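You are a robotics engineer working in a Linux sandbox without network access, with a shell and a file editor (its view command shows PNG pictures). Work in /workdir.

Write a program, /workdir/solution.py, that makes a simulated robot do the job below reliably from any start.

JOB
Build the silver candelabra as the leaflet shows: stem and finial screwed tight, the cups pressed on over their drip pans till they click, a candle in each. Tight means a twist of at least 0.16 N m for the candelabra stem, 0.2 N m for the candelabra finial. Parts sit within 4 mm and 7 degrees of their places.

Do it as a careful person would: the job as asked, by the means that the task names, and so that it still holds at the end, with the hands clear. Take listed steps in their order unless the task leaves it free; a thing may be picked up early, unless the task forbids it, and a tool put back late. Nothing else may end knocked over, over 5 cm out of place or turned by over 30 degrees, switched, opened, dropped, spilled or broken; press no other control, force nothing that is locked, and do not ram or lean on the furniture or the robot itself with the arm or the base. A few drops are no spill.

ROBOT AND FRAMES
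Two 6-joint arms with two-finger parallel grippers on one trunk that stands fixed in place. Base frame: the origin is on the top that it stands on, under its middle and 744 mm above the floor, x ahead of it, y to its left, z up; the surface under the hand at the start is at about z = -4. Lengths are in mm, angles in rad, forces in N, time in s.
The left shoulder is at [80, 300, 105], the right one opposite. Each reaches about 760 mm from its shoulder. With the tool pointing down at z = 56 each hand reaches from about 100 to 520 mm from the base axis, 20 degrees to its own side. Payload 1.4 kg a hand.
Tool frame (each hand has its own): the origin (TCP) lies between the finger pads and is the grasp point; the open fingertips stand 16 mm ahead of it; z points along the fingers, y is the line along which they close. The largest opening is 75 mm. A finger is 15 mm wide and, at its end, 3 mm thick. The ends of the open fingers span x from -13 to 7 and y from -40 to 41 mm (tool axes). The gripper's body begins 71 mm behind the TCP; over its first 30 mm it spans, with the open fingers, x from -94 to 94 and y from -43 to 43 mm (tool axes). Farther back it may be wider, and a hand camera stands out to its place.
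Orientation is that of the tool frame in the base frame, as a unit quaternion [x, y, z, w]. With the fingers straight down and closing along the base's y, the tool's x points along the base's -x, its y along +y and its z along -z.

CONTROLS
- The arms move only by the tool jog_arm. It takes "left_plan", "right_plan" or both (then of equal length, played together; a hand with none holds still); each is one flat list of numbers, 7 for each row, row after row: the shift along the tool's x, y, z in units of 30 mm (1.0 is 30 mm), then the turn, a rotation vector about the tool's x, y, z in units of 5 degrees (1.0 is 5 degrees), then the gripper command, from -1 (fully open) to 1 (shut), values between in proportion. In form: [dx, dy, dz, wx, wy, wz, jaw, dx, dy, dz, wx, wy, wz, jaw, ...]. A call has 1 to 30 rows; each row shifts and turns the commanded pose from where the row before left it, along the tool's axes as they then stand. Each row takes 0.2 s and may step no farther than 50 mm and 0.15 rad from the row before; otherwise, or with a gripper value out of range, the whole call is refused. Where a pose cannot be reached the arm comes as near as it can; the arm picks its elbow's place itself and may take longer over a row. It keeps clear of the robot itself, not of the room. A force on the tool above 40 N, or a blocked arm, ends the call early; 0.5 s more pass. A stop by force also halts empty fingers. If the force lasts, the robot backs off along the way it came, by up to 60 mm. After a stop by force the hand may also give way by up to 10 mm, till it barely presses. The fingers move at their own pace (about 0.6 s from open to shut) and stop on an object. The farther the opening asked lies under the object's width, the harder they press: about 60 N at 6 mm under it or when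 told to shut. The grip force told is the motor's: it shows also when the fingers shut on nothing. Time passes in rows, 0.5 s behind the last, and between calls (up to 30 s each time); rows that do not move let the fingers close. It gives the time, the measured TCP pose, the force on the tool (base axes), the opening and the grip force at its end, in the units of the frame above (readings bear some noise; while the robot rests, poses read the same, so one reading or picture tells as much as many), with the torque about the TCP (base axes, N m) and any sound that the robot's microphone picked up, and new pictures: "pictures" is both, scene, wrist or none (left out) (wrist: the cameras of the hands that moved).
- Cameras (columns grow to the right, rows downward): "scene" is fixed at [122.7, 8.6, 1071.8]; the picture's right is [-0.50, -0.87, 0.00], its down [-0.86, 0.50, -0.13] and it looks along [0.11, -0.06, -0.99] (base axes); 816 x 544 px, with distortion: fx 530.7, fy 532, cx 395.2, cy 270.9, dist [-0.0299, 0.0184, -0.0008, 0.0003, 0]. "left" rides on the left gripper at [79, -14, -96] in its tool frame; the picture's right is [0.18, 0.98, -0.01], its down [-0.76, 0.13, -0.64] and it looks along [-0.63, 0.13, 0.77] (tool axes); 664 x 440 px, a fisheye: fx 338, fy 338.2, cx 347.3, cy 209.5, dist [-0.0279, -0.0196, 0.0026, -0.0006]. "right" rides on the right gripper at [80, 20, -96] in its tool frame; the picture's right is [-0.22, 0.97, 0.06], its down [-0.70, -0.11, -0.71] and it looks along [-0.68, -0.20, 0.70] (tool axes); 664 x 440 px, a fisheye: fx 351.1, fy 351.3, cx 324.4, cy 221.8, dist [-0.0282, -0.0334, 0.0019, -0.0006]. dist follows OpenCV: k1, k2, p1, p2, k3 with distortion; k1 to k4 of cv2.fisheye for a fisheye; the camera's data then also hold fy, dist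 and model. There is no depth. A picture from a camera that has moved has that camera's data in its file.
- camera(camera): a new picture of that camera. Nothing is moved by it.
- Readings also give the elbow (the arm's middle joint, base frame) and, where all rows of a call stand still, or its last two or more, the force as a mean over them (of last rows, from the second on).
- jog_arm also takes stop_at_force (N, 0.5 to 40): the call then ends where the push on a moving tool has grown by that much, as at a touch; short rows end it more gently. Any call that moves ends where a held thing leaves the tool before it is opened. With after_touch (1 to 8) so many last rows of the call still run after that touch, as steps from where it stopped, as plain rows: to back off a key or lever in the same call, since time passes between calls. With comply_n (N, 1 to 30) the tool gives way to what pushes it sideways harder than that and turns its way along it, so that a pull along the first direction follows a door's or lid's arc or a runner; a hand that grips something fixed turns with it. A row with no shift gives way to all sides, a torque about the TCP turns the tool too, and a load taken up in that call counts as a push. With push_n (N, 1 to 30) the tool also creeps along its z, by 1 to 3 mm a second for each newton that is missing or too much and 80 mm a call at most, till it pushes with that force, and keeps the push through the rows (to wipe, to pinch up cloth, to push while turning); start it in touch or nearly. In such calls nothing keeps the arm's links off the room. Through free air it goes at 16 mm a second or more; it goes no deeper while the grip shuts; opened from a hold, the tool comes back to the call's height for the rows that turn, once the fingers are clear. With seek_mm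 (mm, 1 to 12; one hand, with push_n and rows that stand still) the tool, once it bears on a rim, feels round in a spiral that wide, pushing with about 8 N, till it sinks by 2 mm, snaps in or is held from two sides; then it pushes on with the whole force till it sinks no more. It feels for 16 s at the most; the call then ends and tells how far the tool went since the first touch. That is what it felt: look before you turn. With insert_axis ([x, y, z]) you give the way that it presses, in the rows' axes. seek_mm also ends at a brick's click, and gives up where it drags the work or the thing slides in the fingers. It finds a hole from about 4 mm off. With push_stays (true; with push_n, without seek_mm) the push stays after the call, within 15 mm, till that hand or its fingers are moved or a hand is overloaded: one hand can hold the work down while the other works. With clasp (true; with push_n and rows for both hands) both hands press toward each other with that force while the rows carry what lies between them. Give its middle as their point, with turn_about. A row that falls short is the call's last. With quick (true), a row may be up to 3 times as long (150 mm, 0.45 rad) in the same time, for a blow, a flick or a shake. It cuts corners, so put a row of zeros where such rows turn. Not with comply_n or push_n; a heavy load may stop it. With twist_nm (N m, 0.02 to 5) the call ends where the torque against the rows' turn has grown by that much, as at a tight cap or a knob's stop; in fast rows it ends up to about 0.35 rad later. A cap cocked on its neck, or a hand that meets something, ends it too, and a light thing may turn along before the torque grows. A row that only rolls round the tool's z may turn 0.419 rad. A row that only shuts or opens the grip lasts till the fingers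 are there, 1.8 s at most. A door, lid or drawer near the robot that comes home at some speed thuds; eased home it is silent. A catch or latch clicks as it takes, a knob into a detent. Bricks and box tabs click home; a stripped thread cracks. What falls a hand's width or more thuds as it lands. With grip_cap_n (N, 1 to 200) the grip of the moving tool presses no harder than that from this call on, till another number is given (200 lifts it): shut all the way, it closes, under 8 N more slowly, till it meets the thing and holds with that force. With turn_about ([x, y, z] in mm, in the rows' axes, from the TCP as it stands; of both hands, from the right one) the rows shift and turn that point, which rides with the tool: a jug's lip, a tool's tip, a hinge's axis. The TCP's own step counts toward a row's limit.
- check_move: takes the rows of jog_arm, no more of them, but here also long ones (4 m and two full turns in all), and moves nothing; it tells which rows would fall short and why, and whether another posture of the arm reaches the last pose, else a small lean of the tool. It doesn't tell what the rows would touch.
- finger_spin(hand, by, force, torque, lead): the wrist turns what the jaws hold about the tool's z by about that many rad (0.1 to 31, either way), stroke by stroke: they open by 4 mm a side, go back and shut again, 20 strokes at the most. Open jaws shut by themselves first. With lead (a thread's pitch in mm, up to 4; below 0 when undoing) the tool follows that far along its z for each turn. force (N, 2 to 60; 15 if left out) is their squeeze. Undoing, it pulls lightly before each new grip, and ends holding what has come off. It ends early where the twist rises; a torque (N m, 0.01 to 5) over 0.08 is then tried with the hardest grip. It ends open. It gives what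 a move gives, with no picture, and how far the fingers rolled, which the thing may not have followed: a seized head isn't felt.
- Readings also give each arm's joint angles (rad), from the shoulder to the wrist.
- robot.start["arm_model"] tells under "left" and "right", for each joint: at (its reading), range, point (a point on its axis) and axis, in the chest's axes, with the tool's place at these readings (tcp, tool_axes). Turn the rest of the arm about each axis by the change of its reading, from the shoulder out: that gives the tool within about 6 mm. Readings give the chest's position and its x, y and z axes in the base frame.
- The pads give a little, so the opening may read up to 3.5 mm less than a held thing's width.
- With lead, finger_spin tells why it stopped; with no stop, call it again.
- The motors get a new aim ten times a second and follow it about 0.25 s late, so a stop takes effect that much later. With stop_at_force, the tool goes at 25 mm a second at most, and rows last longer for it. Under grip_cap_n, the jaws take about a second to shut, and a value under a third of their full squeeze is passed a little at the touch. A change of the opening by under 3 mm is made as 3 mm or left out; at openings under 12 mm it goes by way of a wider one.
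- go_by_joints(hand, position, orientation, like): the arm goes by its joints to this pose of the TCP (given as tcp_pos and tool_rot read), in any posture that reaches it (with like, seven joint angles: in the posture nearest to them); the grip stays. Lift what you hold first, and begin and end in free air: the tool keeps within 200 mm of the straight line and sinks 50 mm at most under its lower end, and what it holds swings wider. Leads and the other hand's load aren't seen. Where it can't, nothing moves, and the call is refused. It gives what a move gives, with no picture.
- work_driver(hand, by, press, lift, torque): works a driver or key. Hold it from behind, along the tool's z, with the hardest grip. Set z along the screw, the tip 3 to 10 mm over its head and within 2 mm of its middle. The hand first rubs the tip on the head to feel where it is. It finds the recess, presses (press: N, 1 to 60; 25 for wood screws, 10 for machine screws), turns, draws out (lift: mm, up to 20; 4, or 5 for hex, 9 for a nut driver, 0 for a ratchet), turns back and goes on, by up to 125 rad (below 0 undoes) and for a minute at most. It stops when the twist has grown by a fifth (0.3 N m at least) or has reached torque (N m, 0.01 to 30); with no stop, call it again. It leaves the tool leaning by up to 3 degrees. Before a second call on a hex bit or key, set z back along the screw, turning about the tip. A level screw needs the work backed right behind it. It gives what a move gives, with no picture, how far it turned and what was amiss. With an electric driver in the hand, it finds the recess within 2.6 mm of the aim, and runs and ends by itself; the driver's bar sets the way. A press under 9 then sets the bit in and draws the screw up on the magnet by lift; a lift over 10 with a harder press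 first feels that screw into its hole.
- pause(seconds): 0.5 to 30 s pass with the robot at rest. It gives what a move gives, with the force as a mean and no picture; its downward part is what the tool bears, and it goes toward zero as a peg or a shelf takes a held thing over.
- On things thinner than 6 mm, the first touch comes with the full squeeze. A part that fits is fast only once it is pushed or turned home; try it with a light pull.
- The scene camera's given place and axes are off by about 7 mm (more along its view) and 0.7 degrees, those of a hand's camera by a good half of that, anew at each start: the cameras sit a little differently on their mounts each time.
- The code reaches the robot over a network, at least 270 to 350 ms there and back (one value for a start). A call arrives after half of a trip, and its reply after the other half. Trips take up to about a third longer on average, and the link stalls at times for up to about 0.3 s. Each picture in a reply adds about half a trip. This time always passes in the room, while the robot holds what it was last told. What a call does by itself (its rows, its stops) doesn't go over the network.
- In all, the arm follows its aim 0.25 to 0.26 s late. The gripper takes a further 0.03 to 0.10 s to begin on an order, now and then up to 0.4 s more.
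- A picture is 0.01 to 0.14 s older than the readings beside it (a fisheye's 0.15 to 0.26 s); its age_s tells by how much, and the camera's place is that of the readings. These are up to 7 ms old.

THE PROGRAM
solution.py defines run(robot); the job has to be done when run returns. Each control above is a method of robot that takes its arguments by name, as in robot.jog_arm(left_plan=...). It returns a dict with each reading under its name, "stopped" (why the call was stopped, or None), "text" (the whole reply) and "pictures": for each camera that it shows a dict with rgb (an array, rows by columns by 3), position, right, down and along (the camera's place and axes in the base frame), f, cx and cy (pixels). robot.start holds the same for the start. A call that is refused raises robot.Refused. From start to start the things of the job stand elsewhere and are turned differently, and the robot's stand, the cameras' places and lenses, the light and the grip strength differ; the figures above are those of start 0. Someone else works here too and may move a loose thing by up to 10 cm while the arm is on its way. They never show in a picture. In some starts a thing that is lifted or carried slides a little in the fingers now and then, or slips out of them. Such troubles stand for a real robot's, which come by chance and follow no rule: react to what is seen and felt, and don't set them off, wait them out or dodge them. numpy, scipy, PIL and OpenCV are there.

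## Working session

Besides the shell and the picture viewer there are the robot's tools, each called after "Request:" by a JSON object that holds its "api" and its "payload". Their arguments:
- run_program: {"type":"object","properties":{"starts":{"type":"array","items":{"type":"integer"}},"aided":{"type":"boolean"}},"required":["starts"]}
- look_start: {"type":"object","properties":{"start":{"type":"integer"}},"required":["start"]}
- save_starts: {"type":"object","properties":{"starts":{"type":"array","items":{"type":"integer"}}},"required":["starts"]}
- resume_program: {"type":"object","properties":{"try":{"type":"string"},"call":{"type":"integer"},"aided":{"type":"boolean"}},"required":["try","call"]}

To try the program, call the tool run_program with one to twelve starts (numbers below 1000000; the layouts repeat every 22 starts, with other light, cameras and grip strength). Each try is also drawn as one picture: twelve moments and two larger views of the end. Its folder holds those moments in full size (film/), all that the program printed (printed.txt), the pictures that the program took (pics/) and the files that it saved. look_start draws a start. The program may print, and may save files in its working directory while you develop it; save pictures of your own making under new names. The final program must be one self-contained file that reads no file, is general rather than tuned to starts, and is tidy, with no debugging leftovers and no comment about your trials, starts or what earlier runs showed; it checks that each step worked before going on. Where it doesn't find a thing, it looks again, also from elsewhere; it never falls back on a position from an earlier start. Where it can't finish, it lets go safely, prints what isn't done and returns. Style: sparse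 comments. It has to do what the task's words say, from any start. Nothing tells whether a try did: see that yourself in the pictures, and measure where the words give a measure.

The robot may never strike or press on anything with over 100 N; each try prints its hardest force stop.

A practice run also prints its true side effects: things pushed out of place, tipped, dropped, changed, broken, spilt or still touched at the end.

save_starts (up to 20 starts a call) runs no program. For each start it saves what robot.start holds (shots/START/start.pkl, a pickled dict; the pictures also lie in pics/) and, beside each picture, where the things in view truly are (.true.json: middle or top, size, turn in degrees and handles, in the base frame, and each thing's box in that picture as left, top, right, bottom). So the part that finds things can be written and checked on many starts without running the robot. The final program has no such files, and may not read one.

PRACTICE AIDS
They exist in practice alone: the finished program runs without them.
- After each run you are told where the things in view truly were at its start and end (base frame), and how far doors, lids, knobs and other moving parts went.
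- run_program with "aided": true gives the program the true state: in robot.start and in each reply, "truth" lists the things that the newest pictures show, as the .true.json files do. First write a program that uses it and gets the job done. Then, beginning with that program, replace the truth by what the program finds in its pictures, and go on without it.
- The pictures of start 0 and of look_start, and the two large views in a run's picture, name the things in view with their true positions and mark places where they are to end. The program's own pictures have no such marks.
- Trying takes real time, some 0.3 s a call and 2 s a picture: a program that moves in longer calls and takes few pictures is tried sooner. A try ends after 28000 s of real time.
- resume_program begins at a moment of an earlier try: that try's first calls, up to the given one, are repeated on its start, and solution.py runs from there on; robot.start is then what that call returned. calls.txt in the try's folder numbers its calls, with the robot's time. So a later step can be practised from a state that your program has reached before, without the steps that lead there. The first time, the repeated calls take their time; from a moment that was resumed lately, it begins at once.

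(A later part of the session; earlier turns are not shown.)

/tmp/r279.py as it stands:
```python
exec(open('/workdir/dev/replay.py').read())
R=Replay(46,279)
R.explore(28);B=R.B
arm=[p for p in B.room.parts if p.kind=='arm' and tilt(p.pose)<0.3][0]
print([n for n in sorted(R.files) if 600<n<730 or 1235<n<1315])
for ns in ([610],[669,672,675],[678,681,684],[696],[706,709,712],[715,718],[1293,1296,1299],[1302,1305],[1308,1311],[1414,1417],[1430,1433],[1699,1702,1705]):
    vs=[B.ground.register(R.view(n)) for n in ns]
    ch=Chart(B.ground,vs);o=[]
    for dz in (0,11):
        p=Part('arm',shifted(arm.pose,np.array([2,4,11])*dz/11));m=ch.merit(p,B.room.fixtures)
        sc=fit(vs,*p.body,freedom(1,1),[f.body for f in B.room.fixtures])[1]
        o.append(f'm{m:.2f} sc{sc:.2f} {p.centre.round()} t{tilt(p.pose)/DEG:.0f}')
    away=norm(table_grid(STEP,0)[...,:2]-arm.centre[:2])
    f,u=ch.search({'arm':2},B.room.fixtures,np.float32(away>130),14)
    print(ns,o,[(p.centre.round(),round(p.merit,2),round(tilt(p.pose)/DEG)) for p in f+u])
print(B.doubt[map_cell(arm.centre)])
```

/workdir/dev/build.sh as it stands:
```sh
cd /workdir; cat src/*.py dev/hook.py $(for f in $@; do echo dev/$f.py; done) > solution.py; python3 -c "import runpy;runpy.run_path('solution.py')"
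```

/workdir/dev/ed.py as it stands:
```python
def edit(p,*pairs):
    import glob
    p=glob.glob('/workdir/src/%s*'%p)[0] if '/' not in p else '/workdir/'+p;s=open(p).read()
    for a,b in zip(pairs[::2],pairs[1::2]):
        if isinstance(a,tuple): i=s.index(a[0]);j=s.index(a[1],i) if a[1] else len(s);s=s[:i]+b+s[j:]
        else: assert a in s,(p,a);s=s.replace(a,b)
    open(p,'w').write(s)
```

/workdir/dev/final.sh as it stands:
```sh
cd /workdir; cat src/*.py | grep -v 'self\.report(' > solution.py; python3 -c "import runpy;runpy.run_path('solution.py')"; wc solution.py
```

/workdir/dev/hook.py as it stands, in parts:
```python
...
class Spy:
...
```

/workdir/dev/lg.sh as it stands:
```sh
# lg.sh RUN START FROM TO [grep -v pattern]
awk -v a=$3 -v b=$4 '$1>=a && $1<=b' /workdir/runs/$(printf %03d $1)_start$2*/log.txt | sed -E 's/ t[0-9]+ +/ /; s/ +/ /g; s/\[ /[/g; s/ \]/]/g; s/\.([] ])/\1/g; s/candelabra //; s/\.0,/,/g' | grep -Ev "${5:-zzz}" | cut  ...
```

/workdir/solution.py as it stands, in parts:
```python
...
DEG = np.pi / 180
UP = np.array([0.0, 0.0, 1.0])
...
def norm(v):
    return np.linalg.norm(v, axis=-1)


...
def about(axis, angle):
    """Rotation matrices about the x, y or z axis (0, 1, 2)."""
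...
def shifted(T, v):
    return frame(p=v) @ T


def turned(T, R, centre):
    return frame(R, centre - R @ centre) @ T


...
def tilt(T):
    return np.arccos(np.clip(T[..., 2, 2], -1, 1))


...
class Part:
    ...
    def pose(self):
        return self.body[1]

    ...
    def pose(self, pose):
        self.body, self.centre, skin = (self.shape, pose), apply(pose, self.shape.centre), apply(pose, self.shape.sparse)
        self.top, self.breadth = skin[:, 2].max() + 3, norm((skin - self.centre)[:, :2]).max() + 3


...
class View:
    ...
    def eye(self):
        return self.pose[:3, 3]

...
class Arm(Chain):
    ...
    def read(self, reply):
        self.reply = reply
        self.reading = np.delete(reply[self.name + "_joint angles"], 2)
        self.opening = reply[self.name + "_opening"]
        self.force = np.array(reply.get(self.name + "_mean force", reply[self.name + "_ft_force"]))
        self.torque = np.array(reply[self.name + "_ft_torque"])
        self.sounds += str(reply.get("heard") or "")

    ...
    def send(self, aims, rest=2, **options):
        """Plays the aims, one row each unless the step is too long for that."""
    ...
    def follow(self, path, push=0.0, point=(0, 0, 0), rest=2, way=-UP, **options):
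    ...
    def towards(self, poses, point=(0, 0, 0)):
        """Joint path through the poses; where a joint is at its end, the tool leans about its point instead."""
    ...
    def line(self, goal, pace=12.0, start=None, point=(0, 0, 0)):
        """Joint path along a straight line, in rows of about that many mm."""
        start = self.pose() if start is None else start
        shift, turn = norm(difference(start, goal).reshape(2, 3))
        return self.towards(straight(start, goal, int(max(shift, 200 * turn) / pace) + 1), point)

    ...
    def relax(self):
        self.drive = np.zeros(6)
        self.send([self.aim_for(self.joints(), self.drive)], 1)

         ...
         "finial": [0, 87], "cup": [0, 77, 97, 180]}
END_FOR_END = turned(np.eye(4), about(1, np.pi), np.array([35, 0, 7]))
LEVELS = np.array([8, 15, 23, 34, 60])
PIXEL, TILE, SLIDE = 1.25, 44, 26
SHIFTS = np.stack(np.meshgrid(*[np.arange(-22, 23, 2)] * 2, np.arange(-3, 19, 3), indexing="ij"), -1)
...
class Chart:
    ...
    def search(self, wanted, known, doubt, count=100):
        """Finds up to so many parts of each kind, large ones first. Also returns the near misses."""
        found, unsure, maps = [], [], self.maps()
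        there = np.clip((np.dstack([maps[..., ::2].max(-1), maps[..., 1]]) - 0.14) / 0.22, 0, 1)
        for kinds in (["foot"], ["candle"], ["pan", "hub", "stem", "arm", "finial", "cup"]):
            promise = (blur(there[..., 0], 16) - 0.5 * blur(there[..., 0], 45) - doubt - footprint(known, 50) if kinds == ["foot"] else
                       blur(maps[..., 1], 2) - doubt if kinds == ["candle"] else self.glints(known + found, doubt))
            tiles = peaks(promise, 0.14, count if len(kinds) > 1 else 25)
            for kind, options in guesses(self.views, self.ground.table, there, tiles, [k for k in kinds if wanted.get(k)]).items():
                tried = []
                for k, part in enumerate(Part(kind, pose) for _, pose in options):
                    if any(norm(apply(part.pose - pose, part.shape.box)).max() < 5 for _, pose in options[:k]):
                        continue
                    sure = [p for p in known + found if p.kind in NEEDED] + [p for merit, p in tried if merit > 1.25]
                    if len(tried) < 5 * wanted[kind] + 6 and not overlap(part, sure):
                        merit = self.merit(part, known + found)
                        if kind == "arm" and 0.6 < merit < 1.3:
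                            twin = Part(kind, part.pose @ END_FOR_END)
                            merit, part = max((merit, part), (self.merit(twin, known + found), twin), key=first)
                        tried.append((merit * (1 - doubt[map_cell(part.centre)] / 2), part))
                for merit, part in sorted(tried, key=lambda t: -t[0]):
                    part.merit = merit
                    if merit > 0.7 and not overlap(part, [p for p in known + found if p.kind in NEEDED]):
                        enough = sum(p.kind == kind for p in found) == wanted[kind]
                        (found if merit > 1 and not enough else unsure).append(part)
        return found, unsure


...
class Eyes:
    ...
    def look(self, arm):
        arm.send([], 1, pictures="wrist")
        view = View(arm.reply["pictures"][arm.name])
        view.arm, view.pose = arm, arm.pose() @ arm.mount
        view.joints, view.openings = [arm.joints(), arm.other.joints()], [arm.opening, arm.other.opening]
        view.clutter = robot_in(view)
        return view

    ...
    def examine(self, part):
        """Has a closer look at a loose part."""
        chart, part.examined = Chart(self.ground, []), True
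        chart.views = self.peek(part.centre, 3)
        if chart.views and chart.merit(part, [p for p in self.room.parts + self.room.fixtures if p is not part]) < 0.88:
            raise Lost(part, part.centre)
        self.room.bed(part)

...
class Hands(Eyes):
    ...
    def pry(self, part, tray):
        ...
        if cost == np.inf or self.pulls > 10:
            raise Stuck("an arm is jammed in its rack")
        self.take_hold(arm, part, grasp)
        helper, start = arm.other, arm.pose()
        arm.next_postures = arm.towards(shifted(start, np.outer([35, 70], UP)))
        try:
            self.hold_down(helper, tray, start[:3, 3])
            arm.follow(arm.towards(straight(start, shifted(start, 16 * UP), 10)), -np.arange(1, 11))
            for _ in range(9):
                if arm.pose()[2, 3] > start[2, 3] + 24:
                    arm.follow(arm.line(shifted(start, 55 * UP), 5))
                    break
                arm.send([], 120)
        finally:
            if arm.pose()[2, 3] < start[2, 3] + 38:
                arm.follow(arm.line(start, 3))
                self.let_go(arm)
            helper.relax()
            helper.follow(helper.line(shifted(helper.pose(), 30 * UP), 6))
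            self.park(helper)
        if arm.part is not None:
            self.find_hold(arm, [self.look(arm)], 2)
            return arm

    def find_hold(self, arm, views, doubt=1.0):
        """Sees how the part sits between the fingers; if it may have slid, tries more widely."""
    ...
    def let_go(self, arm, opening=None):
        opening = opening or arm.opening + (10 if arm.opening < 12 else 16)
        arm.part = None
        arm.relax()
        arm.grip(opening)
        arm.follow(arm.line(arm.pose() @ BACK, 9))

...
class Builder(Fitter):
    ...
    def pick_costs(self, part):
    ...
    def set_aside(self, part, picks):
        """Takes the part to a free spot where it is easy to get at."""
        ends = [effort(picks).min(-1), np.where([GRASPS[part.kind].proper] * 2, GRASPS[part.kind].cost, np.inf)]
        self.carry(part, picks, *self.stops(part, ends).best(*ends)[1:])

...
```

```bash
cd /workdir; sed -n 606,706p runs/046_start279/calls.txt | awk '{printf "%s:%s%s ", $1,$2,($4=="jog_arm"?"":"G")}'; echo; for d in runs/04[0-4]_start*; do if [ -f $d/log.txt ] && grep -q "pry" $d/log.txt; then echo $d; grep -E "haul -?[0-9.]+$|pry" $d/log.txt | sed -E 's/ +/ /g' | cut -c1-70 | tr '\n' ';' | cut -c1-900; echo; fi; done
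```

```text
606:1622.0G 607:1629.6 608:1630.6G 609:1631.7 610:1635.3 611:1636.4G 612:1637.4 613:1640.0 614:1641.0G 615:1642.0 616:1648.2 617:1649.2G 618:1650.2 619:1664.1 620:1665.2G 621:1666.2 622:1671.3 623:1672.4G 624:1673.4 625:1677.0 626:1678.0G 627:1679.5 628:1685.7 629:1686.7G 630:1687.8 631:1702.5 632:1703.6G 633:1706.6 634:1707.6G 635:1708.7 636:1711.5 637:1712.9 638:1714.3 639:1716.0 640:1717.2 641:1718.4 642:1720.7 643:1723.0 644:1724.0G 645:1725.0 646:1729.4 647:1730.4G 648:1731.5 649:1734.4 650:1735.4G 651:1736.6 652:1742.3 653:1743.3G 654:1744.3 655:1747.7 656:1748.8G 657:1749.8 658:1755.4 659:1756.5G 660:1757.5 661:1760.3 662:1761.3G 663:1762.3 664:1768.6 665:1769.6G 666:1771.1 667:1778.0 668:1779.2 669:1780.3G 670:1781.3 671:1788.4 672:1790.4 673:1791.5G 674:1792.5 675:1796.7 676:1797.8G 677:1798.8 678:1801.4 679:1802.4G 680:1803.4 681:1807.0 682:1808.1G 683:1809.1 684:1816.1 685:1818.2 686:1819.2G 687:1820.2 688:1824.4 689:1825.4G 690:1826.5 691:1829.2 692:1830.2G 693:1831.2 694:1835.1 695:1836.2G 696:1837.2 697:1844.2 698:1846.3 699:1847.3G 700:1848.4 701:1852.6 702:1853.7G 703:1854.8 704:1857.4 705:1858.4G 706:1859.5 
runs/041_start147
112 t275 # pry;

runs/041_start169
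112 t275 # pry;

runs/041_start191
112 t274 # pry;120 t289 ## PRINT the arm is gone build mr set_aside carry pry take_ho;143 t346 # pry;

runs/042_start125
469 t1176 # pry;531 t1531 # pry;

runs/042_start169
112 t275 # pry;173 t619 # pry;

runs/044_start301
587 t1455 # pry;644 t1761 # pry;699 t2058 # pry;702 t2071 ## PRINT the arm is gone build install carry pry take_hold;877 t2494 # pry;
```

```bash
cd /workdir; awk '{d=$2-p; p=$2; if (d>23.5 && d<26.5) printf "%s:%s ", $1,$2}' runs/046_start279/calls.txt; echo; sh dev/lg.sh 44 301 587 705 | grep -Ei "haul|pry|hold|PRINT" | cut -c1-140; sh dev/lg.sh 44 301 877 930 | grep -Ei "haul|pry|hold|PRINT" | cut -c1-140; echo; sh dev/lg.sh 42 125 469 580 | grep -Ei "haul|pry|PRINT" | cut -c1-140; echo;  sh dev/lg.sh 42 169 112 230 | grep -Ei "haul|pry|PRINT" | cut -c1-140
```

```text
587 # pry
592 take_hold l arm 0.27 [-0.4 -0.6 0.8] [0.3 0.9 0.2]
604 l haul 7.6 [413.7 203.2 53.9] lag [0 -4.4 -4.3 3.2 -0.7 -0.4] F [-1.3 0.8 -18.5] [-5 35 11] o 7.8
608 l haul 7.8 [413.7 203.7 54.2] lag [0.1 -4.4 -4.3 3.1 -0.7 -0.4] F [-1.2 0.9 -18] [-7 37 13] o 7.8
612 l haul 7.8 [413.3 204.1 54.2] lag [0.1 -4.4 -4.3 3 -0.8 -0.4] F [-1 1.3 -17.7] [-14 32 6] o 7.8
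616 l haul 8.3 [414.1 205.3 54.6] lag [0.2 -4.4 -4.2 3 -0.8 -0.3] F [-0.7 1.6 -17.2] [-18 29 5] o 7.8
620 l haul 16.2 [419.9 204.8 62.5] lag [0.1 -4.1 -2.7 2.7 -1.2 0.7] F [1.4 0.8 -10.9] [0 5 -12] o 7.8
624 l haul 16.2 [419.5 204.9 62.6] lag [0.1 -4.1 -2.7 2.6 -1.2 0.7] F [1.4 0.9 -10.9] [3 6 -11] o 7.8
628 l haul 16.6 [419.5 204.9 62.9] lag [0.1 -4 -2.7 2.6 -1.2 0.7] F [1.4 0.6 -10.7] [1 12 -10] o 7.8
632 l haul 16.6 [419.3 205 62.9] lag [0.1 -4 -2.7 2.5 -1.2 0.7] F [1.4 0.5 -10.5] [8 11 -6] o 7.8
636 l haul 16.6 [419.3 205 62.9] lag [0.1 -4 -2.7 2.5 -1.2 0.7] F [1.4 0.6 -10.5] [11 14 -7] o 7.8
644 # pry
647 take_hold l arm 0.18 [2.9 3.1 -1.8] [1.5 0.8 -4.5]
659 l haul 12.0 [414.9 206.4 61.7] lag [-0.1 -4.4 -3.4 3.1 0.4 -0.3] F [-0.5 0.2 -13.6] [-19 18 3] o 7.0
663 l haul 12.1 [414.7 206.6 61.7] lag [-0.1 -4.4 -3.4 3.1 0.4 -0.2] F [-0.3 0.3 -13.1] [-22 22 -6] o 7.0
667 l haul 12.3 [415 206.6 62] lag [-0.1 -4.4 -3.3 3.1 0.4 -0.1] F [-0.3 0.4 -12.8] [-26 17 -3] o 7.4
671 l haul 12.4 [414.5 206.8 62] lag [-0.1 -4.4 -3.3 2.9 0.4 -0] F [-0.1 0.5 -12.7] [-31 17 -3] o 7.4
675 l haul 12.5 [414 206.8 62.1] lag [-0.1 -4.4 -3.3 2.8 0.5 0.1] F [-0.3 0.7 -12.5] [-39 22 -4] o 7.4
679 l haul 13.0 [414.1 207 62.6] lag [-0.1 -4.4 -3.2 2.7 0.6 0.2] F [-0.2 1 -12.3] [-48 14 -3] o 7.4
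683 l haul 13.0 [413.7 206.6 62.7] lag [-0.1 -4.4 -3.2 2.7 0.8 0.3] F [-0.1 1 -11.8] [-46 13 -7] o 7.4
687 l haul 14.3 [413.7 206.3 63.9] lag [-0.1 -4.2 -3.1 2.5 1 0.5] F [0.1 1.4 -11.3] [-58 15 -9] o 7.4
691 l haul 17.0 [413.4 205.8 66.6] lag [0.2 -4 -2.9 2.3 1.9 0.8] F [-0.1 1.9 -10.6] [-74 19 -14] o 7.4
699 # pry
702 take_hold l arm 0.12 [-3.1 5.4 0.1] [0.4 -0 -0.9]
702 ## PRINT the arm is gone build install carry pry take_hold
877 # pry
880 take_hold l arm 0.20 [1.2 -3 0.3] [2.4 0.6 3.4]
890 l haul 16.3 [423.3 218.8 68.7] lag [0.6 -4 -2.5 2.1 -2.6 1.5] F [1 1.6 -14.6] [-65 -22 -16] o 7.4
894 l haul 42.1 [423.2 210.3 94.4] lag [0.3 -1 -1 0.5 -0.7 0.7] F [-0.2 0.4 -2.2] [5 -2 1] o 7.0
900 hold l arm 0.36 [1.6 3.6 10.7] [-5.3 -37.2 -1.4]
903 hold l arm 0.35 [0.3 -0.8 0] [1.4 -1.1 -0.5]
924 take_hold r arm 0.33 [-1.2 1.5 0.5] [-1.5 -1.7 0.3]
930 hold r arm 0.34 [-5.3 -0.2 1.8] [-3.5 -1.7 -3.6]

469 # pry
483 l haul 10.2 [474.3 211.1 54.4] lag [-0.2 -4.7 -3.6 0.4 4.7 0] F [0 0.1 -13.7] [2 14 9] o 20.8
487 l haul 10.1 [473.2 211.5 54.3] lag [-0.2 -4.7 -3.6 0.2 4.7 0] F [0.1 0 -13.5] [-2 15 10] o 20.8
491 l haul 10.1 [472.7 211.7 54.3] lag [-0.2 -4.7 -3.6 0.1 4.7 0] F [0.2 0.1 -13.6] [5 17 10] o 20.8
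495 l haul 10.1 [472.5 211.9 54.3] lag [-0.2 -4.7 -3.6 0 4.6 0] F [0.1 -0 -13.7] [2 20 7] o 20.8
499 l haul 10.1 [472 212.1 54.3] lag [-0.2 -4.7 -3.6 -0.1 4.6 0] F [0.1 0.1 -13.6] [6 19 8] o 20.8
503 l haul 10.2 [471.6 212.6 54.4] lag [-0.2 -4.7 -3.6 -0.2 4.5 0] F [0.2 0.2 -13.8] [5 28 8] o 20.8
507 l haul 10.3 [471.7 212.9 54.5] lag [-0.2 -4.7 -3.6 -0.2 4.4 0] F [0.3 0.3 -13.7] [3 24 6] o 20.8
511 l haul 11.3 [476.3 209.4 55.5] lag [-0.3 -4.7 -3.4 0.4 4.6 1.6] F [0 0.3 -12.9] [-12 -5 -16] o 20.2
515 l haul 11.3 [475.5 209.8 55.4] lag [-0.3 -4.7 -3.4 0.3 4.6 1.1] F [-0.7 -1.2 -13.1] [0 -11 -10] o 20.2
519 l haul 11.3 [475.3 210 55.5] lag [-0.3 -4.7 -3.4 0.3 4.6 0.8] F [-0.8 -1.4 -13.3] [6 -12 -6] o 20.2
523 l haul 11.5 [475.4 209.8 55.7] lag [-0.3 -4.7 -3.3 0.3 4.7 0.6] F [-0.5 -1.7 -13.7] [8 -6 4] o 20.2
531 # pry
544 l haul 12.2 [474 210.8 56.8] lag [-0.3 -5 -3.1 0.3 3.4 0.4] F [-0.2 -1.8 -12.7] [24 6 3] o 20.2
549 l haul 12.8 [473.1 211.1 57.4] lag [-0.3 -5 -3.1 0.1 3.5 0] F [-0.2 -1.7 -12.8] [22 11 -4] o 20.2
553 l haul 17.7 [473.1 210.1 62.2] lag [-0.3 -4.4 -2.7 -0.2 3.8 -0.3] F [-0.6 -1.6 -12.2] [6 -5 2] o 20.2
557 l haul 22.0 [473.2 209.2 66.6] lag [-0.3 -4 -2.3 -0.5 4.1 -0.3] F [-1 -1.2 -11.2] [8 1 0] o 20.2
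561 l haul 23.4 [473.3 209.1 68] lag [-0.3 -3.9 -2.3 -0.6 4.1 -0.3] F [-2 -1.2 -10.3] [11 -8 5] o 20.2
565 l haul 53.0 [487.2 214 97.5] lag [-0.2 -1.3 -0.5 0 0.9 0.3] F [0.8 -0.6 -1.3] [-2 -5 2] o 19.8
579 ## PRINT the left arm stopped: row 1 (row 1: the arm would meet the robot's body; short by 8.0 mm and 0.035 rad) build install

112 # pry
125 l haul 8.9 [414.7 203.7 55.7] lag [-0.2 -4.5 -3.8 2.6 -0.4 -0.5] F [-1.1 0.3 -17.5] [-2 25 8] o 7.6
129 l haul 8.9 [414.3 204.3 55.8] lag [-0.2 -4.5 -3.8 2.5 -0.5 -0.5] F [-0.9 0.6 -17.3] [-8 25 10] o 7.6
133 l haul 9.4 [414.8 204.8 56.2] lag [-0.1 -4.5 -3.6 2.5 -0.6 -0.5] F [-0.8 0.8 -16.9] [-8 26 7] o 8.0
137 l haul 9.6 [415.3 206 56.5] lag [-0 -4.5 -3.6 2.5 -0.6 -0.2] F [-0.6 1.2 -16.5] [-17 25 4] o 8.0
141 l haul 16.3 [420.5 206.4 63.2] lag [-0 -4.2 -2.4 2.2 -0.9 0.4] F [1.3 0.5 -10.9] [1 10 -14] o 8.0
145 l haul 17.0 [420.1 206.5 63.9] lag [-0 -4.1 -2.4 2.1 -0.9 0.4] F [1.1 -0.1 -10.8] [6 6 -19] o 8.0
149 l haul 17.0 [420.1 206.5 63.9] lag [-0 -4.1 -2.4 2.1 -0.9 0.4] F [1.1 0.1 -10.7] [3 13 -9] o 8.0
153 l haul 17.1 [419.9 206.5 63.9] lag [-0 -4.1 -2.4 2.1 -0.9 0.4] F [1.3 0.2 -10.5] [7 11 -5] o 8.0
157 l haul 17.1 [419.9 206.5 63.9] lag [-0 -4.1 -2.4 2.1 -0.9 0.4] F [1.4 -0 -10.4] [13 16 -9] o 8.0
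161 l haul 17.1 [419.4 206.6 63.9] lag [-0 -4.1 -2.4 2 -0.9 0.4] F [1.3 -0.2 -10.3] [14 15 -7] o 8.0
165 l haul 18.3 [420 206.5 65.1] lag [-0 -4 -2.3 2 -0.9 0.4] F [1.4 -0.4 -10.1] [14 12 -4] o 8.0
173 # pry
188 l haul 5.0 [413.9 208.7 52.9] lag [0 -4.6 -4.4 3.3 -1.6 -0.2] F [-2.6 1.1 -22.6] [40 45 6] o 7.2
193 l haul 5.1 [413.2 208.6 52.9] lag [0 -4.6 -4.4 3.2 -1.6 -0.5] F [-2.7 0.7 -23] [54 44 10] o 7.6
197 l haul 7.4 [412.9 209.7 55.2] lag [0.1 -4.6 -3.9 2.5 -1.4 0.1] F [-1.9 1 -20.5] [35 27 -4] o 7.2
201 l haul 12.4 [414.3 210.5 60.2] lag [0.3 -4.6 -2.8 1.4 -1.4 0.3] F [-0.1 0.7 -13.7] [21 4 -8] o 7.6
205 l haul 41.6 [419 203.5 89.4] lag [0 -1.4 -0.5 0.2 -0.3 0.3] F [-0.4 0.2 -2.2] [4 -3 0] o 7.2
```

```bash
cd /workdir; sed -n 58,186p src/40_robot.py; cat dev/xp.py dev/xt.py dev/xr.py
```

```text
    def aim_for(self, q, drive, force=(0, 0, 0), point=(0, 0, 0)):
        lead = self.jacobian(q, point)[:, :3] @ force * (1 / STIFFNESS + FLEX) - self.load(q) / STIFFNESS
        lead += drive * FRICTION + ((1 - drive) * self.bias[0] + (1 + drive) * self.bias[1]) / 2
        return q - self.offset - self.bend(q) + lead + SLACK * np.clip(lead / (0.5 * DEG), -1, 1)

    def send(self, aims, rest=2, **options):
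        """Plays the aims, one row each unless the step is too long for that."""
        path = [self.aim]
        for aim in np.clip(np.reshape(aims, (-1, 6)), LOW - 0.01, HIGH + 0.01):
            if not np.abs(self.inverse(self.forward(aim)) - aim).max() < 1e-3:
                raise Blocked("the pose is out of reach")
            step = inv(self.forward(path[-1])) @ self.forward(aim)
            count = int(max(norm(step[:3, 3]) / 46, norm(rotvec(step[:3, :3])) / 0.138)) + 1
            path += list(np.linspace(path[-1], aim, count + 1)[1:])
        path = np.array(path + path[-1:] * rest)
        T = self.forward(path)
        steps = inv(T[:-1]) @ T[1:]
        rows = columns(steps[:, :3, 3] / 30, rotvec(steps[:, :3, :3]) / (5 * DEG), [1 - self.jaw / 37.5]).round(9)
        for start in range(0, len(rows), 30):
            last = min(start + 30, len(rows))
            plan = {self.name + "_plan": rows[start:last].ravel().tolist()}
            self.read(self.robot.jog_arm(**plan, **(options if last == len(rows) else {})))
            self.aim = path[last]
            trouble = self.reply["stopped"] or next((v for k, v in self.reply.items() if "out of reach" in k), None)
            if trouble:
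                self.aim, self.drive, self.aim_known = self.reading.copy(), np.zeros(6), False
                if "held thing" in trouble:
                    self.read(self.robot.pause(seconds=1.5))
            self.check_hold()
            if trouble:
                raise Blocked(f"the {self.name} arm stopped: {trouble}")

    def follow(self, path, push=0.0, point=(0, 0, 0), rest=2, way=-UP, **options):
        if play(np.asarray(path) - self.offset).min() < -0.1:
            raise Blocked("the path is out of reach")
        aims = []
        for before, q, force in zip([self.joints(), *path], path, np.broadcast_to(push, len(path))):
            self.drive = np.clip(self.drive + (q - before) / (0.1 * DEG), -1, 1)
            aims.append(self.aim_for(q, self.drive, force * way, point))
        self.send(aims, rest, **options)

    def towards(self, poses, point=(0, 0, 0)):
        """Joint path through the poses; where a joint is at its end, the tool leans about its point instead."""
        path, scale = [self.joints()], np.array([1, 1, 1, 25, 25, 25])
        low, high = np.maximum(LOW + self.offset + 0.02, [-9, -9, 0.3, -9, -9, -9]), HIGH + self.offset - 0.02
        for goal, q in zip(poses, self.inverse(np.array(poses))):
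            if not np.all((low < q) & (q < high)):
                q = path[-1]
                for _ in range(4):
                    error = difference(self.forward(q), goal, point) * scale
                    rates = np.vstack([(self.jacobian(q, point) * scale).T, 5 * np.eye(6)])
                    q = q + lsq_linear(rates, np.r_[error, 0 * q], (low - q, high - q)).x
            path.append(q)
        return path[1:]

    def line(self, goal, pace=12.0, start=None, point=(0, 0, 0)):
        """Joint path along a straight line, in rows of about that many mm."""
        start = self.pose() if start is None else start
        shift, turn = norm(difference(start, goal).reshape(2, 3))
        return self.towards(straight(start, goal, int(max(shift, 200 * turn) / pace) + 1), point)

    def rows_through(self, corners):
        """A joint path through the corners, cut into rows that slow down at both ends."""
        if not np.isfinite(corners).all():
            raise Blocked("the path is out of reach")
        Q = np.vstack([corners[:1]] + [np.linspace(a, b, 30)[1:] for a, b in zip(corners, corners[1:])])
        T = self.forward(Q)
        steps = inv(T[:-1]) @ T[1:]
        length = np.max([norm(steps[:, :3, 3]) / 40, norm(rotvec(steps[:, :3, :3])) / 0.125,
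                         np.abs(np.diff(Q, axis=0)).max(1) / 0.16], axis=0)
        s = np.r_[0, np.cumsum(length + 1e-9)]
        pace = np.r_[0.5, np.ones(int(s[-1])), 0.6, 0.25]
        at = np.cumsum(pace) / pace.sum() * s[-1]
        return list(np.stack([np.interp(at, s, q) for q in Q.T], 1))

    def learn(self, wanted, stuck=False):
        """After a move through free air, adapts the lead of each joint in the direction it went."""
        change = 0.6 * (wanted - self.joints()) + 0.3 * DEG * self.drive * stuck
        self.bias = np.clip(self.bias + change * [self.drive < -0.9, self.drive > 0.9], -1.5 * DEG, 1.5 * DEG)

    def trim(self, goal, point=(0, 0, 0), tolerance=(1, 1, 2, 2, 2, 2.5), tries=5):
        """Brings a point of the tool within so many mm and degrees, moving as few joints as will do."""
        scale = np.array(tolerance) * [1, 1, 1, DEG, DEG, DEG]
        goal = self.forward(self.towards([goal], point)[0])
        for _ in range(tries):
            q, error = self.joints(), difference(self.pose(), goal, point) / scale
            parts = self.jacobian(q, point) / scale * SUBSETS[..., None]
            steps = np.linalg.solve(parts @ parts.swapaxes(1, 2) + 30 * np.eye(6), (parts @ error)[..., None])
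            misses = norm((steps * parts).sum(1) - error) ** 2 + ((SCATTER[:, None] * parts) ** 2).sum((1, 2))
            step = steps[misses.argmin(), :, 0]
            if norm(error) < 1 or not step.any():
                return
            self.drive, before = np.where(step == 0, 0.4 * self.drive, np.sign(step)), self.reading
            self.send([self.aim_for(q + step, self.drive)], rest=2)
            self.learn(q + step, np.abs(self.reading - before) < 0.03 * DEG)

    def back_out(self, path):
        """Goes some rows back along a path on which it has been stopped."""
        gone = path[:norm(np.array(path) - self.joints()).argmin()]
        self.settle()
        if gone:
            self.follow(gone[:-6:-1])

    def relax(self):
        self.drive = np.zeros(6)
        self.send([self.aim_for(self.joints(), self.drive)], 1)

    def grip(self, opening, force=None, rest=1):
        self.jaw = float(np.clip(opening, 0, 75))
        options = {} if force in (None, self.grip_cap) else {"grip_cap_n": force}
        self.grip_cap = force or self.grip_cap
        try:
            self.send([], rest, **options)
        except Blocked:
            if self.reply["stopped"]:
                raise
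            self.settle()

    def settle(self):
        """Rows are relative and their sum drifts; this tells the arm its aim outright."""
        T = inv(self.root) @ self.forward(self.aim)
        try:
            self.read(self.robot.go_by_joints(
                hand=self.name, position=T[:3, 3].tolist(), like=np.insert(self.aim, 2, 0).tolist(),
                orientation=Rotation.from_matrix(T[:3, :3]).as_quat().tolist()))
            self.aim_known = True
        except self.robot.Refused:
            self.send([], 2)
# layout 15 ride-along: pry first
_mr=Builder.make_room;_ws=Builder.weigh_site
def mr(s,kind):
    global DEEP
    DEEP=np.arange(-80,0)-80*(s.room.table<-5.0)
    for p in s.room.parts:
        if p.kind=='arm' and not p.placed and norm(p.centre-[442,205,35])<20 and norm(s.built()[0].centre[:2]-[368,-191])<30:
            if not p.examined and not s.pulls: s.examine(p);return True
            if s.rack_catching(p) or s.pulls and tilt(p.pose)<.8:
                a=s.pry(p,min(s.ground.trays,key=lambda t:norm(t.centre-p.centre)));a and s.set_down(a);return True
    return _mr(s,kind)
Builder.make_room=mr
_rep=Fitter.report
def rep(s,arm,seat,t):
    _rep(s,arm,seat,t)
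    if 'haul' in t and arm.part.kind=='arm' and Spy.n%2==0:
        s.look(arm);say('arm',arm.part.centre);note('   B',*[(x['centre'],x['yaw'],x['tilt']) for x in Spy.truth if 'board a' in x['name']])
Fitter.report=rep
STOP=lambda k,B:Spy.fails>=7 or Spy.now>4300
# hard picks only
STOP=lambda k,B:Spy.fails>=4 or Spy.now>750
def mr(s,kind):
    o=[(s.pick_costs(p).min(),p) for p in s.room.parts if not p.placed and not p.moves and (min(norm(p.centre-a.base) for a in s.arms)>490 or min(norm(p.centre-a.base) for a in s.arms)<180 or p.kind=='arm' and tilt(p.pose)<.3)]
    o=[(c,p) for c,p in o if c>3.5 or p.kind=='arm' and (tilt(p.pose)<.3 or p.centre[0]>640)]
    note('   hard',*['%s%s%.0f'%(p.kind,p.centre.round(),c) for c,p in o])
    if not o: raise SystemExit
    c,p=min(o,key=first);picks=s.pick_costs(p)
    if not p.examined: s.examine(p)
    elif picks.min()<4 or not s.unblock(p,picks.min()): s.set_aside(p,picks)
    return True
Builder.make_room=mr;Builder.weigh_site=lambda s:None
_rep=Fitter.report
def rep(s,arm,seat,t):
    _rep(s,arm,seat,t)
    if 'haul' in t and Spy.n%3==0: state(arm.other);s.look(arm);say('arm',arm.part.centre)
Fitter.report=rep
STOP=lambda k,B:Spy.fails>=7 or Spy.now>4500
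```

```bash
cd /workdir; export OMP_NUM_THREADS=1; python3 - <<'E'
exec(open('/workdir/dev/ed.py').read())
edit('70','''            for _ in range(9):
                if arm.pose()[2, 3] > start[2, 3] + 24:
                    arm.follow(arm.line(shifted(start, 55 * UP), 5))
                    break
                arm.send([], 120)
''','''            for _ in range(24):
                risen = arm.pose()[2, 3] - start[2, 3]
                if risen > 34:
                    arm.follow(arm.line(shifted(start, 60 * UP), 5))
                    break
                arm.follow(arm.towards([shifted(start, np.clip(risen + 8, 16, 30) * UP)]), -10, rest=119)
''','''            if arm.pose()[2, 3] < start[2, 3] + 38:
                arm.follow(arm.line(start, 3))
                self.let_go(arm)
''','''            if arm.part is not None and arm.pose()[2, 3] < start[2, 3] + 42:
                arm.relax()
                self.find_hold(arm, [self.look(arm)], 2)
                self.let_go(arm)
''')
edit('58','''END_FOR_END = turned(np.eye(4), about(1, np.pi), np.array([35, 0, 7]))
''','''END_FOR_END = turned(np.eye(4), about(1, np.pi), np.array([35, 0, 7]))
TIPPED = [turned(np.eye(4), about(1, angle * DEG), np.array([x, 0, 10])) for angle, x in ((17, 40), (17, 75), (32, 60))]
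''','''                            twin = Part(kind, part.pose @ END_FOR_END)
                            merit, part = max((merit, part), (self.merit(twin, known + found), twin), key=first)
''','''                            twins = [Part(kind, part.pose @ turn) for turn in [END_FOR_END] + TIPPED * int(tilt(part.pose) < 0.4)]
                            merit, part = max((merit, part), *((self.merit(twin, known + found), twin) for twin in twins), key=first)
''')
E
sed -i 's/for dz in (0,11):/for dz in ():/' /tmp/r279.py; python3 /tmp/r279.py | sed 's/np.float[0-9]*//g; s/array//g'
```

```text
[604, 605, 610, 669, 672, 675, 678, 681, 684, 690, 696, 706, 709, 712, 715, 718, 721, 724, 1238, 1241, 1245, 1278, 1285, 1290, 1293, 1296, 1299, 1302, 1305, 1308, 1311]
[610] [] [(([440., 168.,  22.]), (1.09), 106)]
[669, 672, 675] [] [(([445., 166.,  13.]), (1.66), 106)]
[678, 681, 684] [] [(([445., 167.,  17.]), (1.48), 98), (([460., 179.,  22.]), (0.85), 5)]
[696] [] [(([445., 166.,  14.]), (1.2), 105)]
[706, 709, 712] [] [(([445., 166.,  13.]), (1.7), 107), (([445., 206.,  42.]), (1.58), 22)]
[715, 718] [] [(([446., 166.,  13.]), (1.39), 104), (([447., 206.,  42.]), (1.07), 21)]
[1293, 1296, 1299] [] [(([445., 209.,  46.]), (1.79), 28), (([323., 214.,  21.]), (1.09), 16)]
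[1302, 1305] [] [(([444., 209.,  46.]), (1.57), 29)]
[1308, 1311] [] [(([447., 209.,  44.]), (1.55), 28)]
[1414, 1417] [] [(([442., 215.,  51.]), (0.99), 32)]
[1430, 1433] [] [(([445., 208.,  46.]), (1.48), 28)]
[1699, 1702, 1705] [] [(([446., 208.,  46.]), (1.46), 30)]
0.0
```

```bash
cd /workdir; export OMP_NUM_THREADS=1; ls -ld --time-style=full-iso runs/046*/calls.txt runs/045*/calls.txt | awk '{print substr($7,1,5),$9}' | tr '\n' ' '; cat > dev/xq.py <<'E'
# layout 15: pry only
STOP=lambda k,B:Spy.fails>=4 or Spy.now>1700
def mr(s,kind):
    o=[p for p in s.room.parts if p.kind=='arm' and norm(p.centre-[442,207,40])<24 and tilt(p.pose)<.9]
    if not o: raise SystemExit
    p=o[0];picks=s.pick_costs(p)
    if not p.examined: s.examine(p)
    else: s.set_aside(p,picks)
    return True
Builder.make_room=mr;Builder.weigh_site=lambda s:None
E
sh dev/build.sh xq
```

```text
00:00 runs/045_start328/calls.txt 00:00 runs/045_start350/calls.txt 00:00 runs/045_start372/calls.txt 00:00 runs/045_start394/calls.txt 00:00 runs/045_start416/calls.txt 00:00 runs/045_start438/calls.txt 00:00 runs/045_start460/calls.txt 00:00 runs/045_start482/calls.txt 00:00 runs/045_start504/calls.txt 00:00 runs/045_start526/calls.txt 00:00 runs/045_start548/calls.txt 00:00 runs/045_start570/calls.txt 00:00 runs/046_start274/calls.txt 00:00 runs/046_start275/calls.txt 00:00 runs/046_start276/calls.txt 00:00 runs/046_start277/calls.txt 00:00 runs/046_start278/calls.txt 00:00 runs/046_start279/calls.txt 00:00 runs/046_start280/calls.txt 00:00 runs/046_start281/calls.txt 00:00 runs/046_start282/calls.txt 00:00 runs/046_start283/calls.txt 
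```

```bash
cd /workdir; cat >> dev/xq.py <<'E'
_whole=run
def run(robot):
    _whole(robot)
    raise RuntimeError('end of the pry experiment')
E
sh dev/build.sh xq; tail -40 dev/hook.py | cut -c1-200
```

```text
Arm.settle=settle
def report(self,arm,seat,t):
    if arm.part is None or seat is None: state(arm,t)
    else: p=arm.pose()@arm.hold;note('  ',t,seat.miss(p),'tilt',rotvec(seat.pose[:3,:3].T@p[:3,:3])/DEG,'F',arm.force,*(['o',arm.opening] if 'press' in t else []))
    if 'press' in t and SEE:
        v=self.look(arm);cv2.imwrite('f%04d_press.jpg'%v.n,overlay(v,[(SHAPES['cup'],seat.pose),(SHAPES['pan'],seat.pose)]))
        note('   S',*['%s%s %d'%(x['name'][-4:],np.array(x['centre']),x['tilt']) for x in Spy.truth if 'hub' in x['name'] or norm(x['centre']-seat.mouth)<60])
Fitter.report=report
def _carry(s,part,picks,place,costs):
    t=effort(picks)+np.minimum(costs,40)[...,None];a,k,j=np.unravel_index(t.argmin(),t.shape);G=GRASPS[part.kind];seat=isinstance(place,Seat)
    note('# carry',part.kind,part.centre.round(),'lr'[a],k,'%.1f %.1f'%(picks[a,k,j],costs[a,k]),'seat' if seat else 'table',(place.pose if seat else place)[:3,3].round(),'lean %.0f'%(180-tilt(G.poses
wrapm(Builder,'carry',_carry)
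wrapm(Builder,'next_kind',save)
wrapm(Hands,'pick',after=lambda r,s,arm,part,g:(note('   picked',arm.width),say(part.kind,part.centre)))
wrapm(Fitter,'insert',lambda s,*a:(save(s,('insert',*a)),note('   insert')))
wrapm(Fitter,'gauge',after=lambda r,s,arm,*a:say(arm.part.kind,arm.part.centre))
wrapm(Fitter,'check_seat',lambda s,part,seat,v:say(part.kind,apply(seat.pose,part.shape.centre)),lambda r,s,part,seat,v:note('# seated',part.kind,seat.miss(part.pose),'%.1f'%(tilt(inv(seat.pose)@part.
wrapm(Hands,'meeting',after=lambda r,s,a,g:note('# meeting %.1f'%r[0],r[2],r[1] is not None and a.forward(r[1])[:3,3]))
wrapm(Hands,'hand_over',after=lambda r,s,a,*_:(note('# passed',a.other.width),say(a.other.part.kind,a.other.part.centre)))
wrapm(Fitter,'drag',lambda s,p:note('# drag',p))
wrapm(Hands,'pry',lambda s,*a:note('# pry'))
wrapm(Builder,'look_into',after=lambda r,s,seat,v:note('   look_into',seat.kind,seat.mouth,s.room.parts[-1].kind,s.room.parts[-1].centre,s.room.parts[-1].merit))
wrapm(Builder,'recover',lambda s,t:note('# recover'))
wrapm(Eyes,'examine',lambda s,p:note('# examine',p.kind,p.centre,'%.2f'%p.merit))
wrapm(Eyes,'peek',after=lambda r,s,p,*a:note('   peek',p,[v.n for v in r]))
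wrapm(Chart,'search',after=lambda r,s,*a:note('   search',*['%s%s%.1f'%(p.kind[:3],p.centre[:2].round().astype(int),p.merit) for p in r[0] if len(r[0])<6],'|',*['%s%s%.1f'%(p.kind[:3],p.centre[:2].rou
wrapm(Eyes,'explore',after=lambda r,s:note('# explored',{k:v for k,v in s.missing().items() if v},'table %.1f'%s.room.table))
RESUME=STOP=SEE=None
_run=run
def run(robot):
    robot=Spy(robot)
    if STOP: wrapm(Builder,'next_kind',after=lambda r,s:STOP(r,s) and (_ for _ in ()).throw(SystemExit))
    if RESUME:
        B,pending=restore(robot,'/workdir/runs/'+RESUME);Spy.n=int(RESUME[-8:-4]);Builder.explore=lambda s:None;Builder.__init__=lambda s,r:s.__dict__.update(B.__dict__);_nk=Builder.next_kind
        def nk(s): Builder.next_kind=_nk;getattr(s,pending[0])(*pending[1:]);return s.next_kind()
        if pending: Builder.next_kind=nk
    try: _run(robot)
    except SystemExit: pass
    except Exception: note('## CRASH',traceback.format_exc()[-900:])
    note('# end real %.0f busy %.0f cpu %.0f mem %d'%(time.time()-Spy.t0,Spy.busy,time.process_time(),resource.getrusage(0).ru_maxrss/1000))
```

```bash
cd /workdir; tail -5 solution.py; ls runs | tail -2
```

```text
Builder.make_room=mr;Builder.weigh_site=lambda s:None
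_whole=run
def run(robot):
    _whole(robot)
    raise RuntimeError('end of the pry experiment')
046_start283
dry
```

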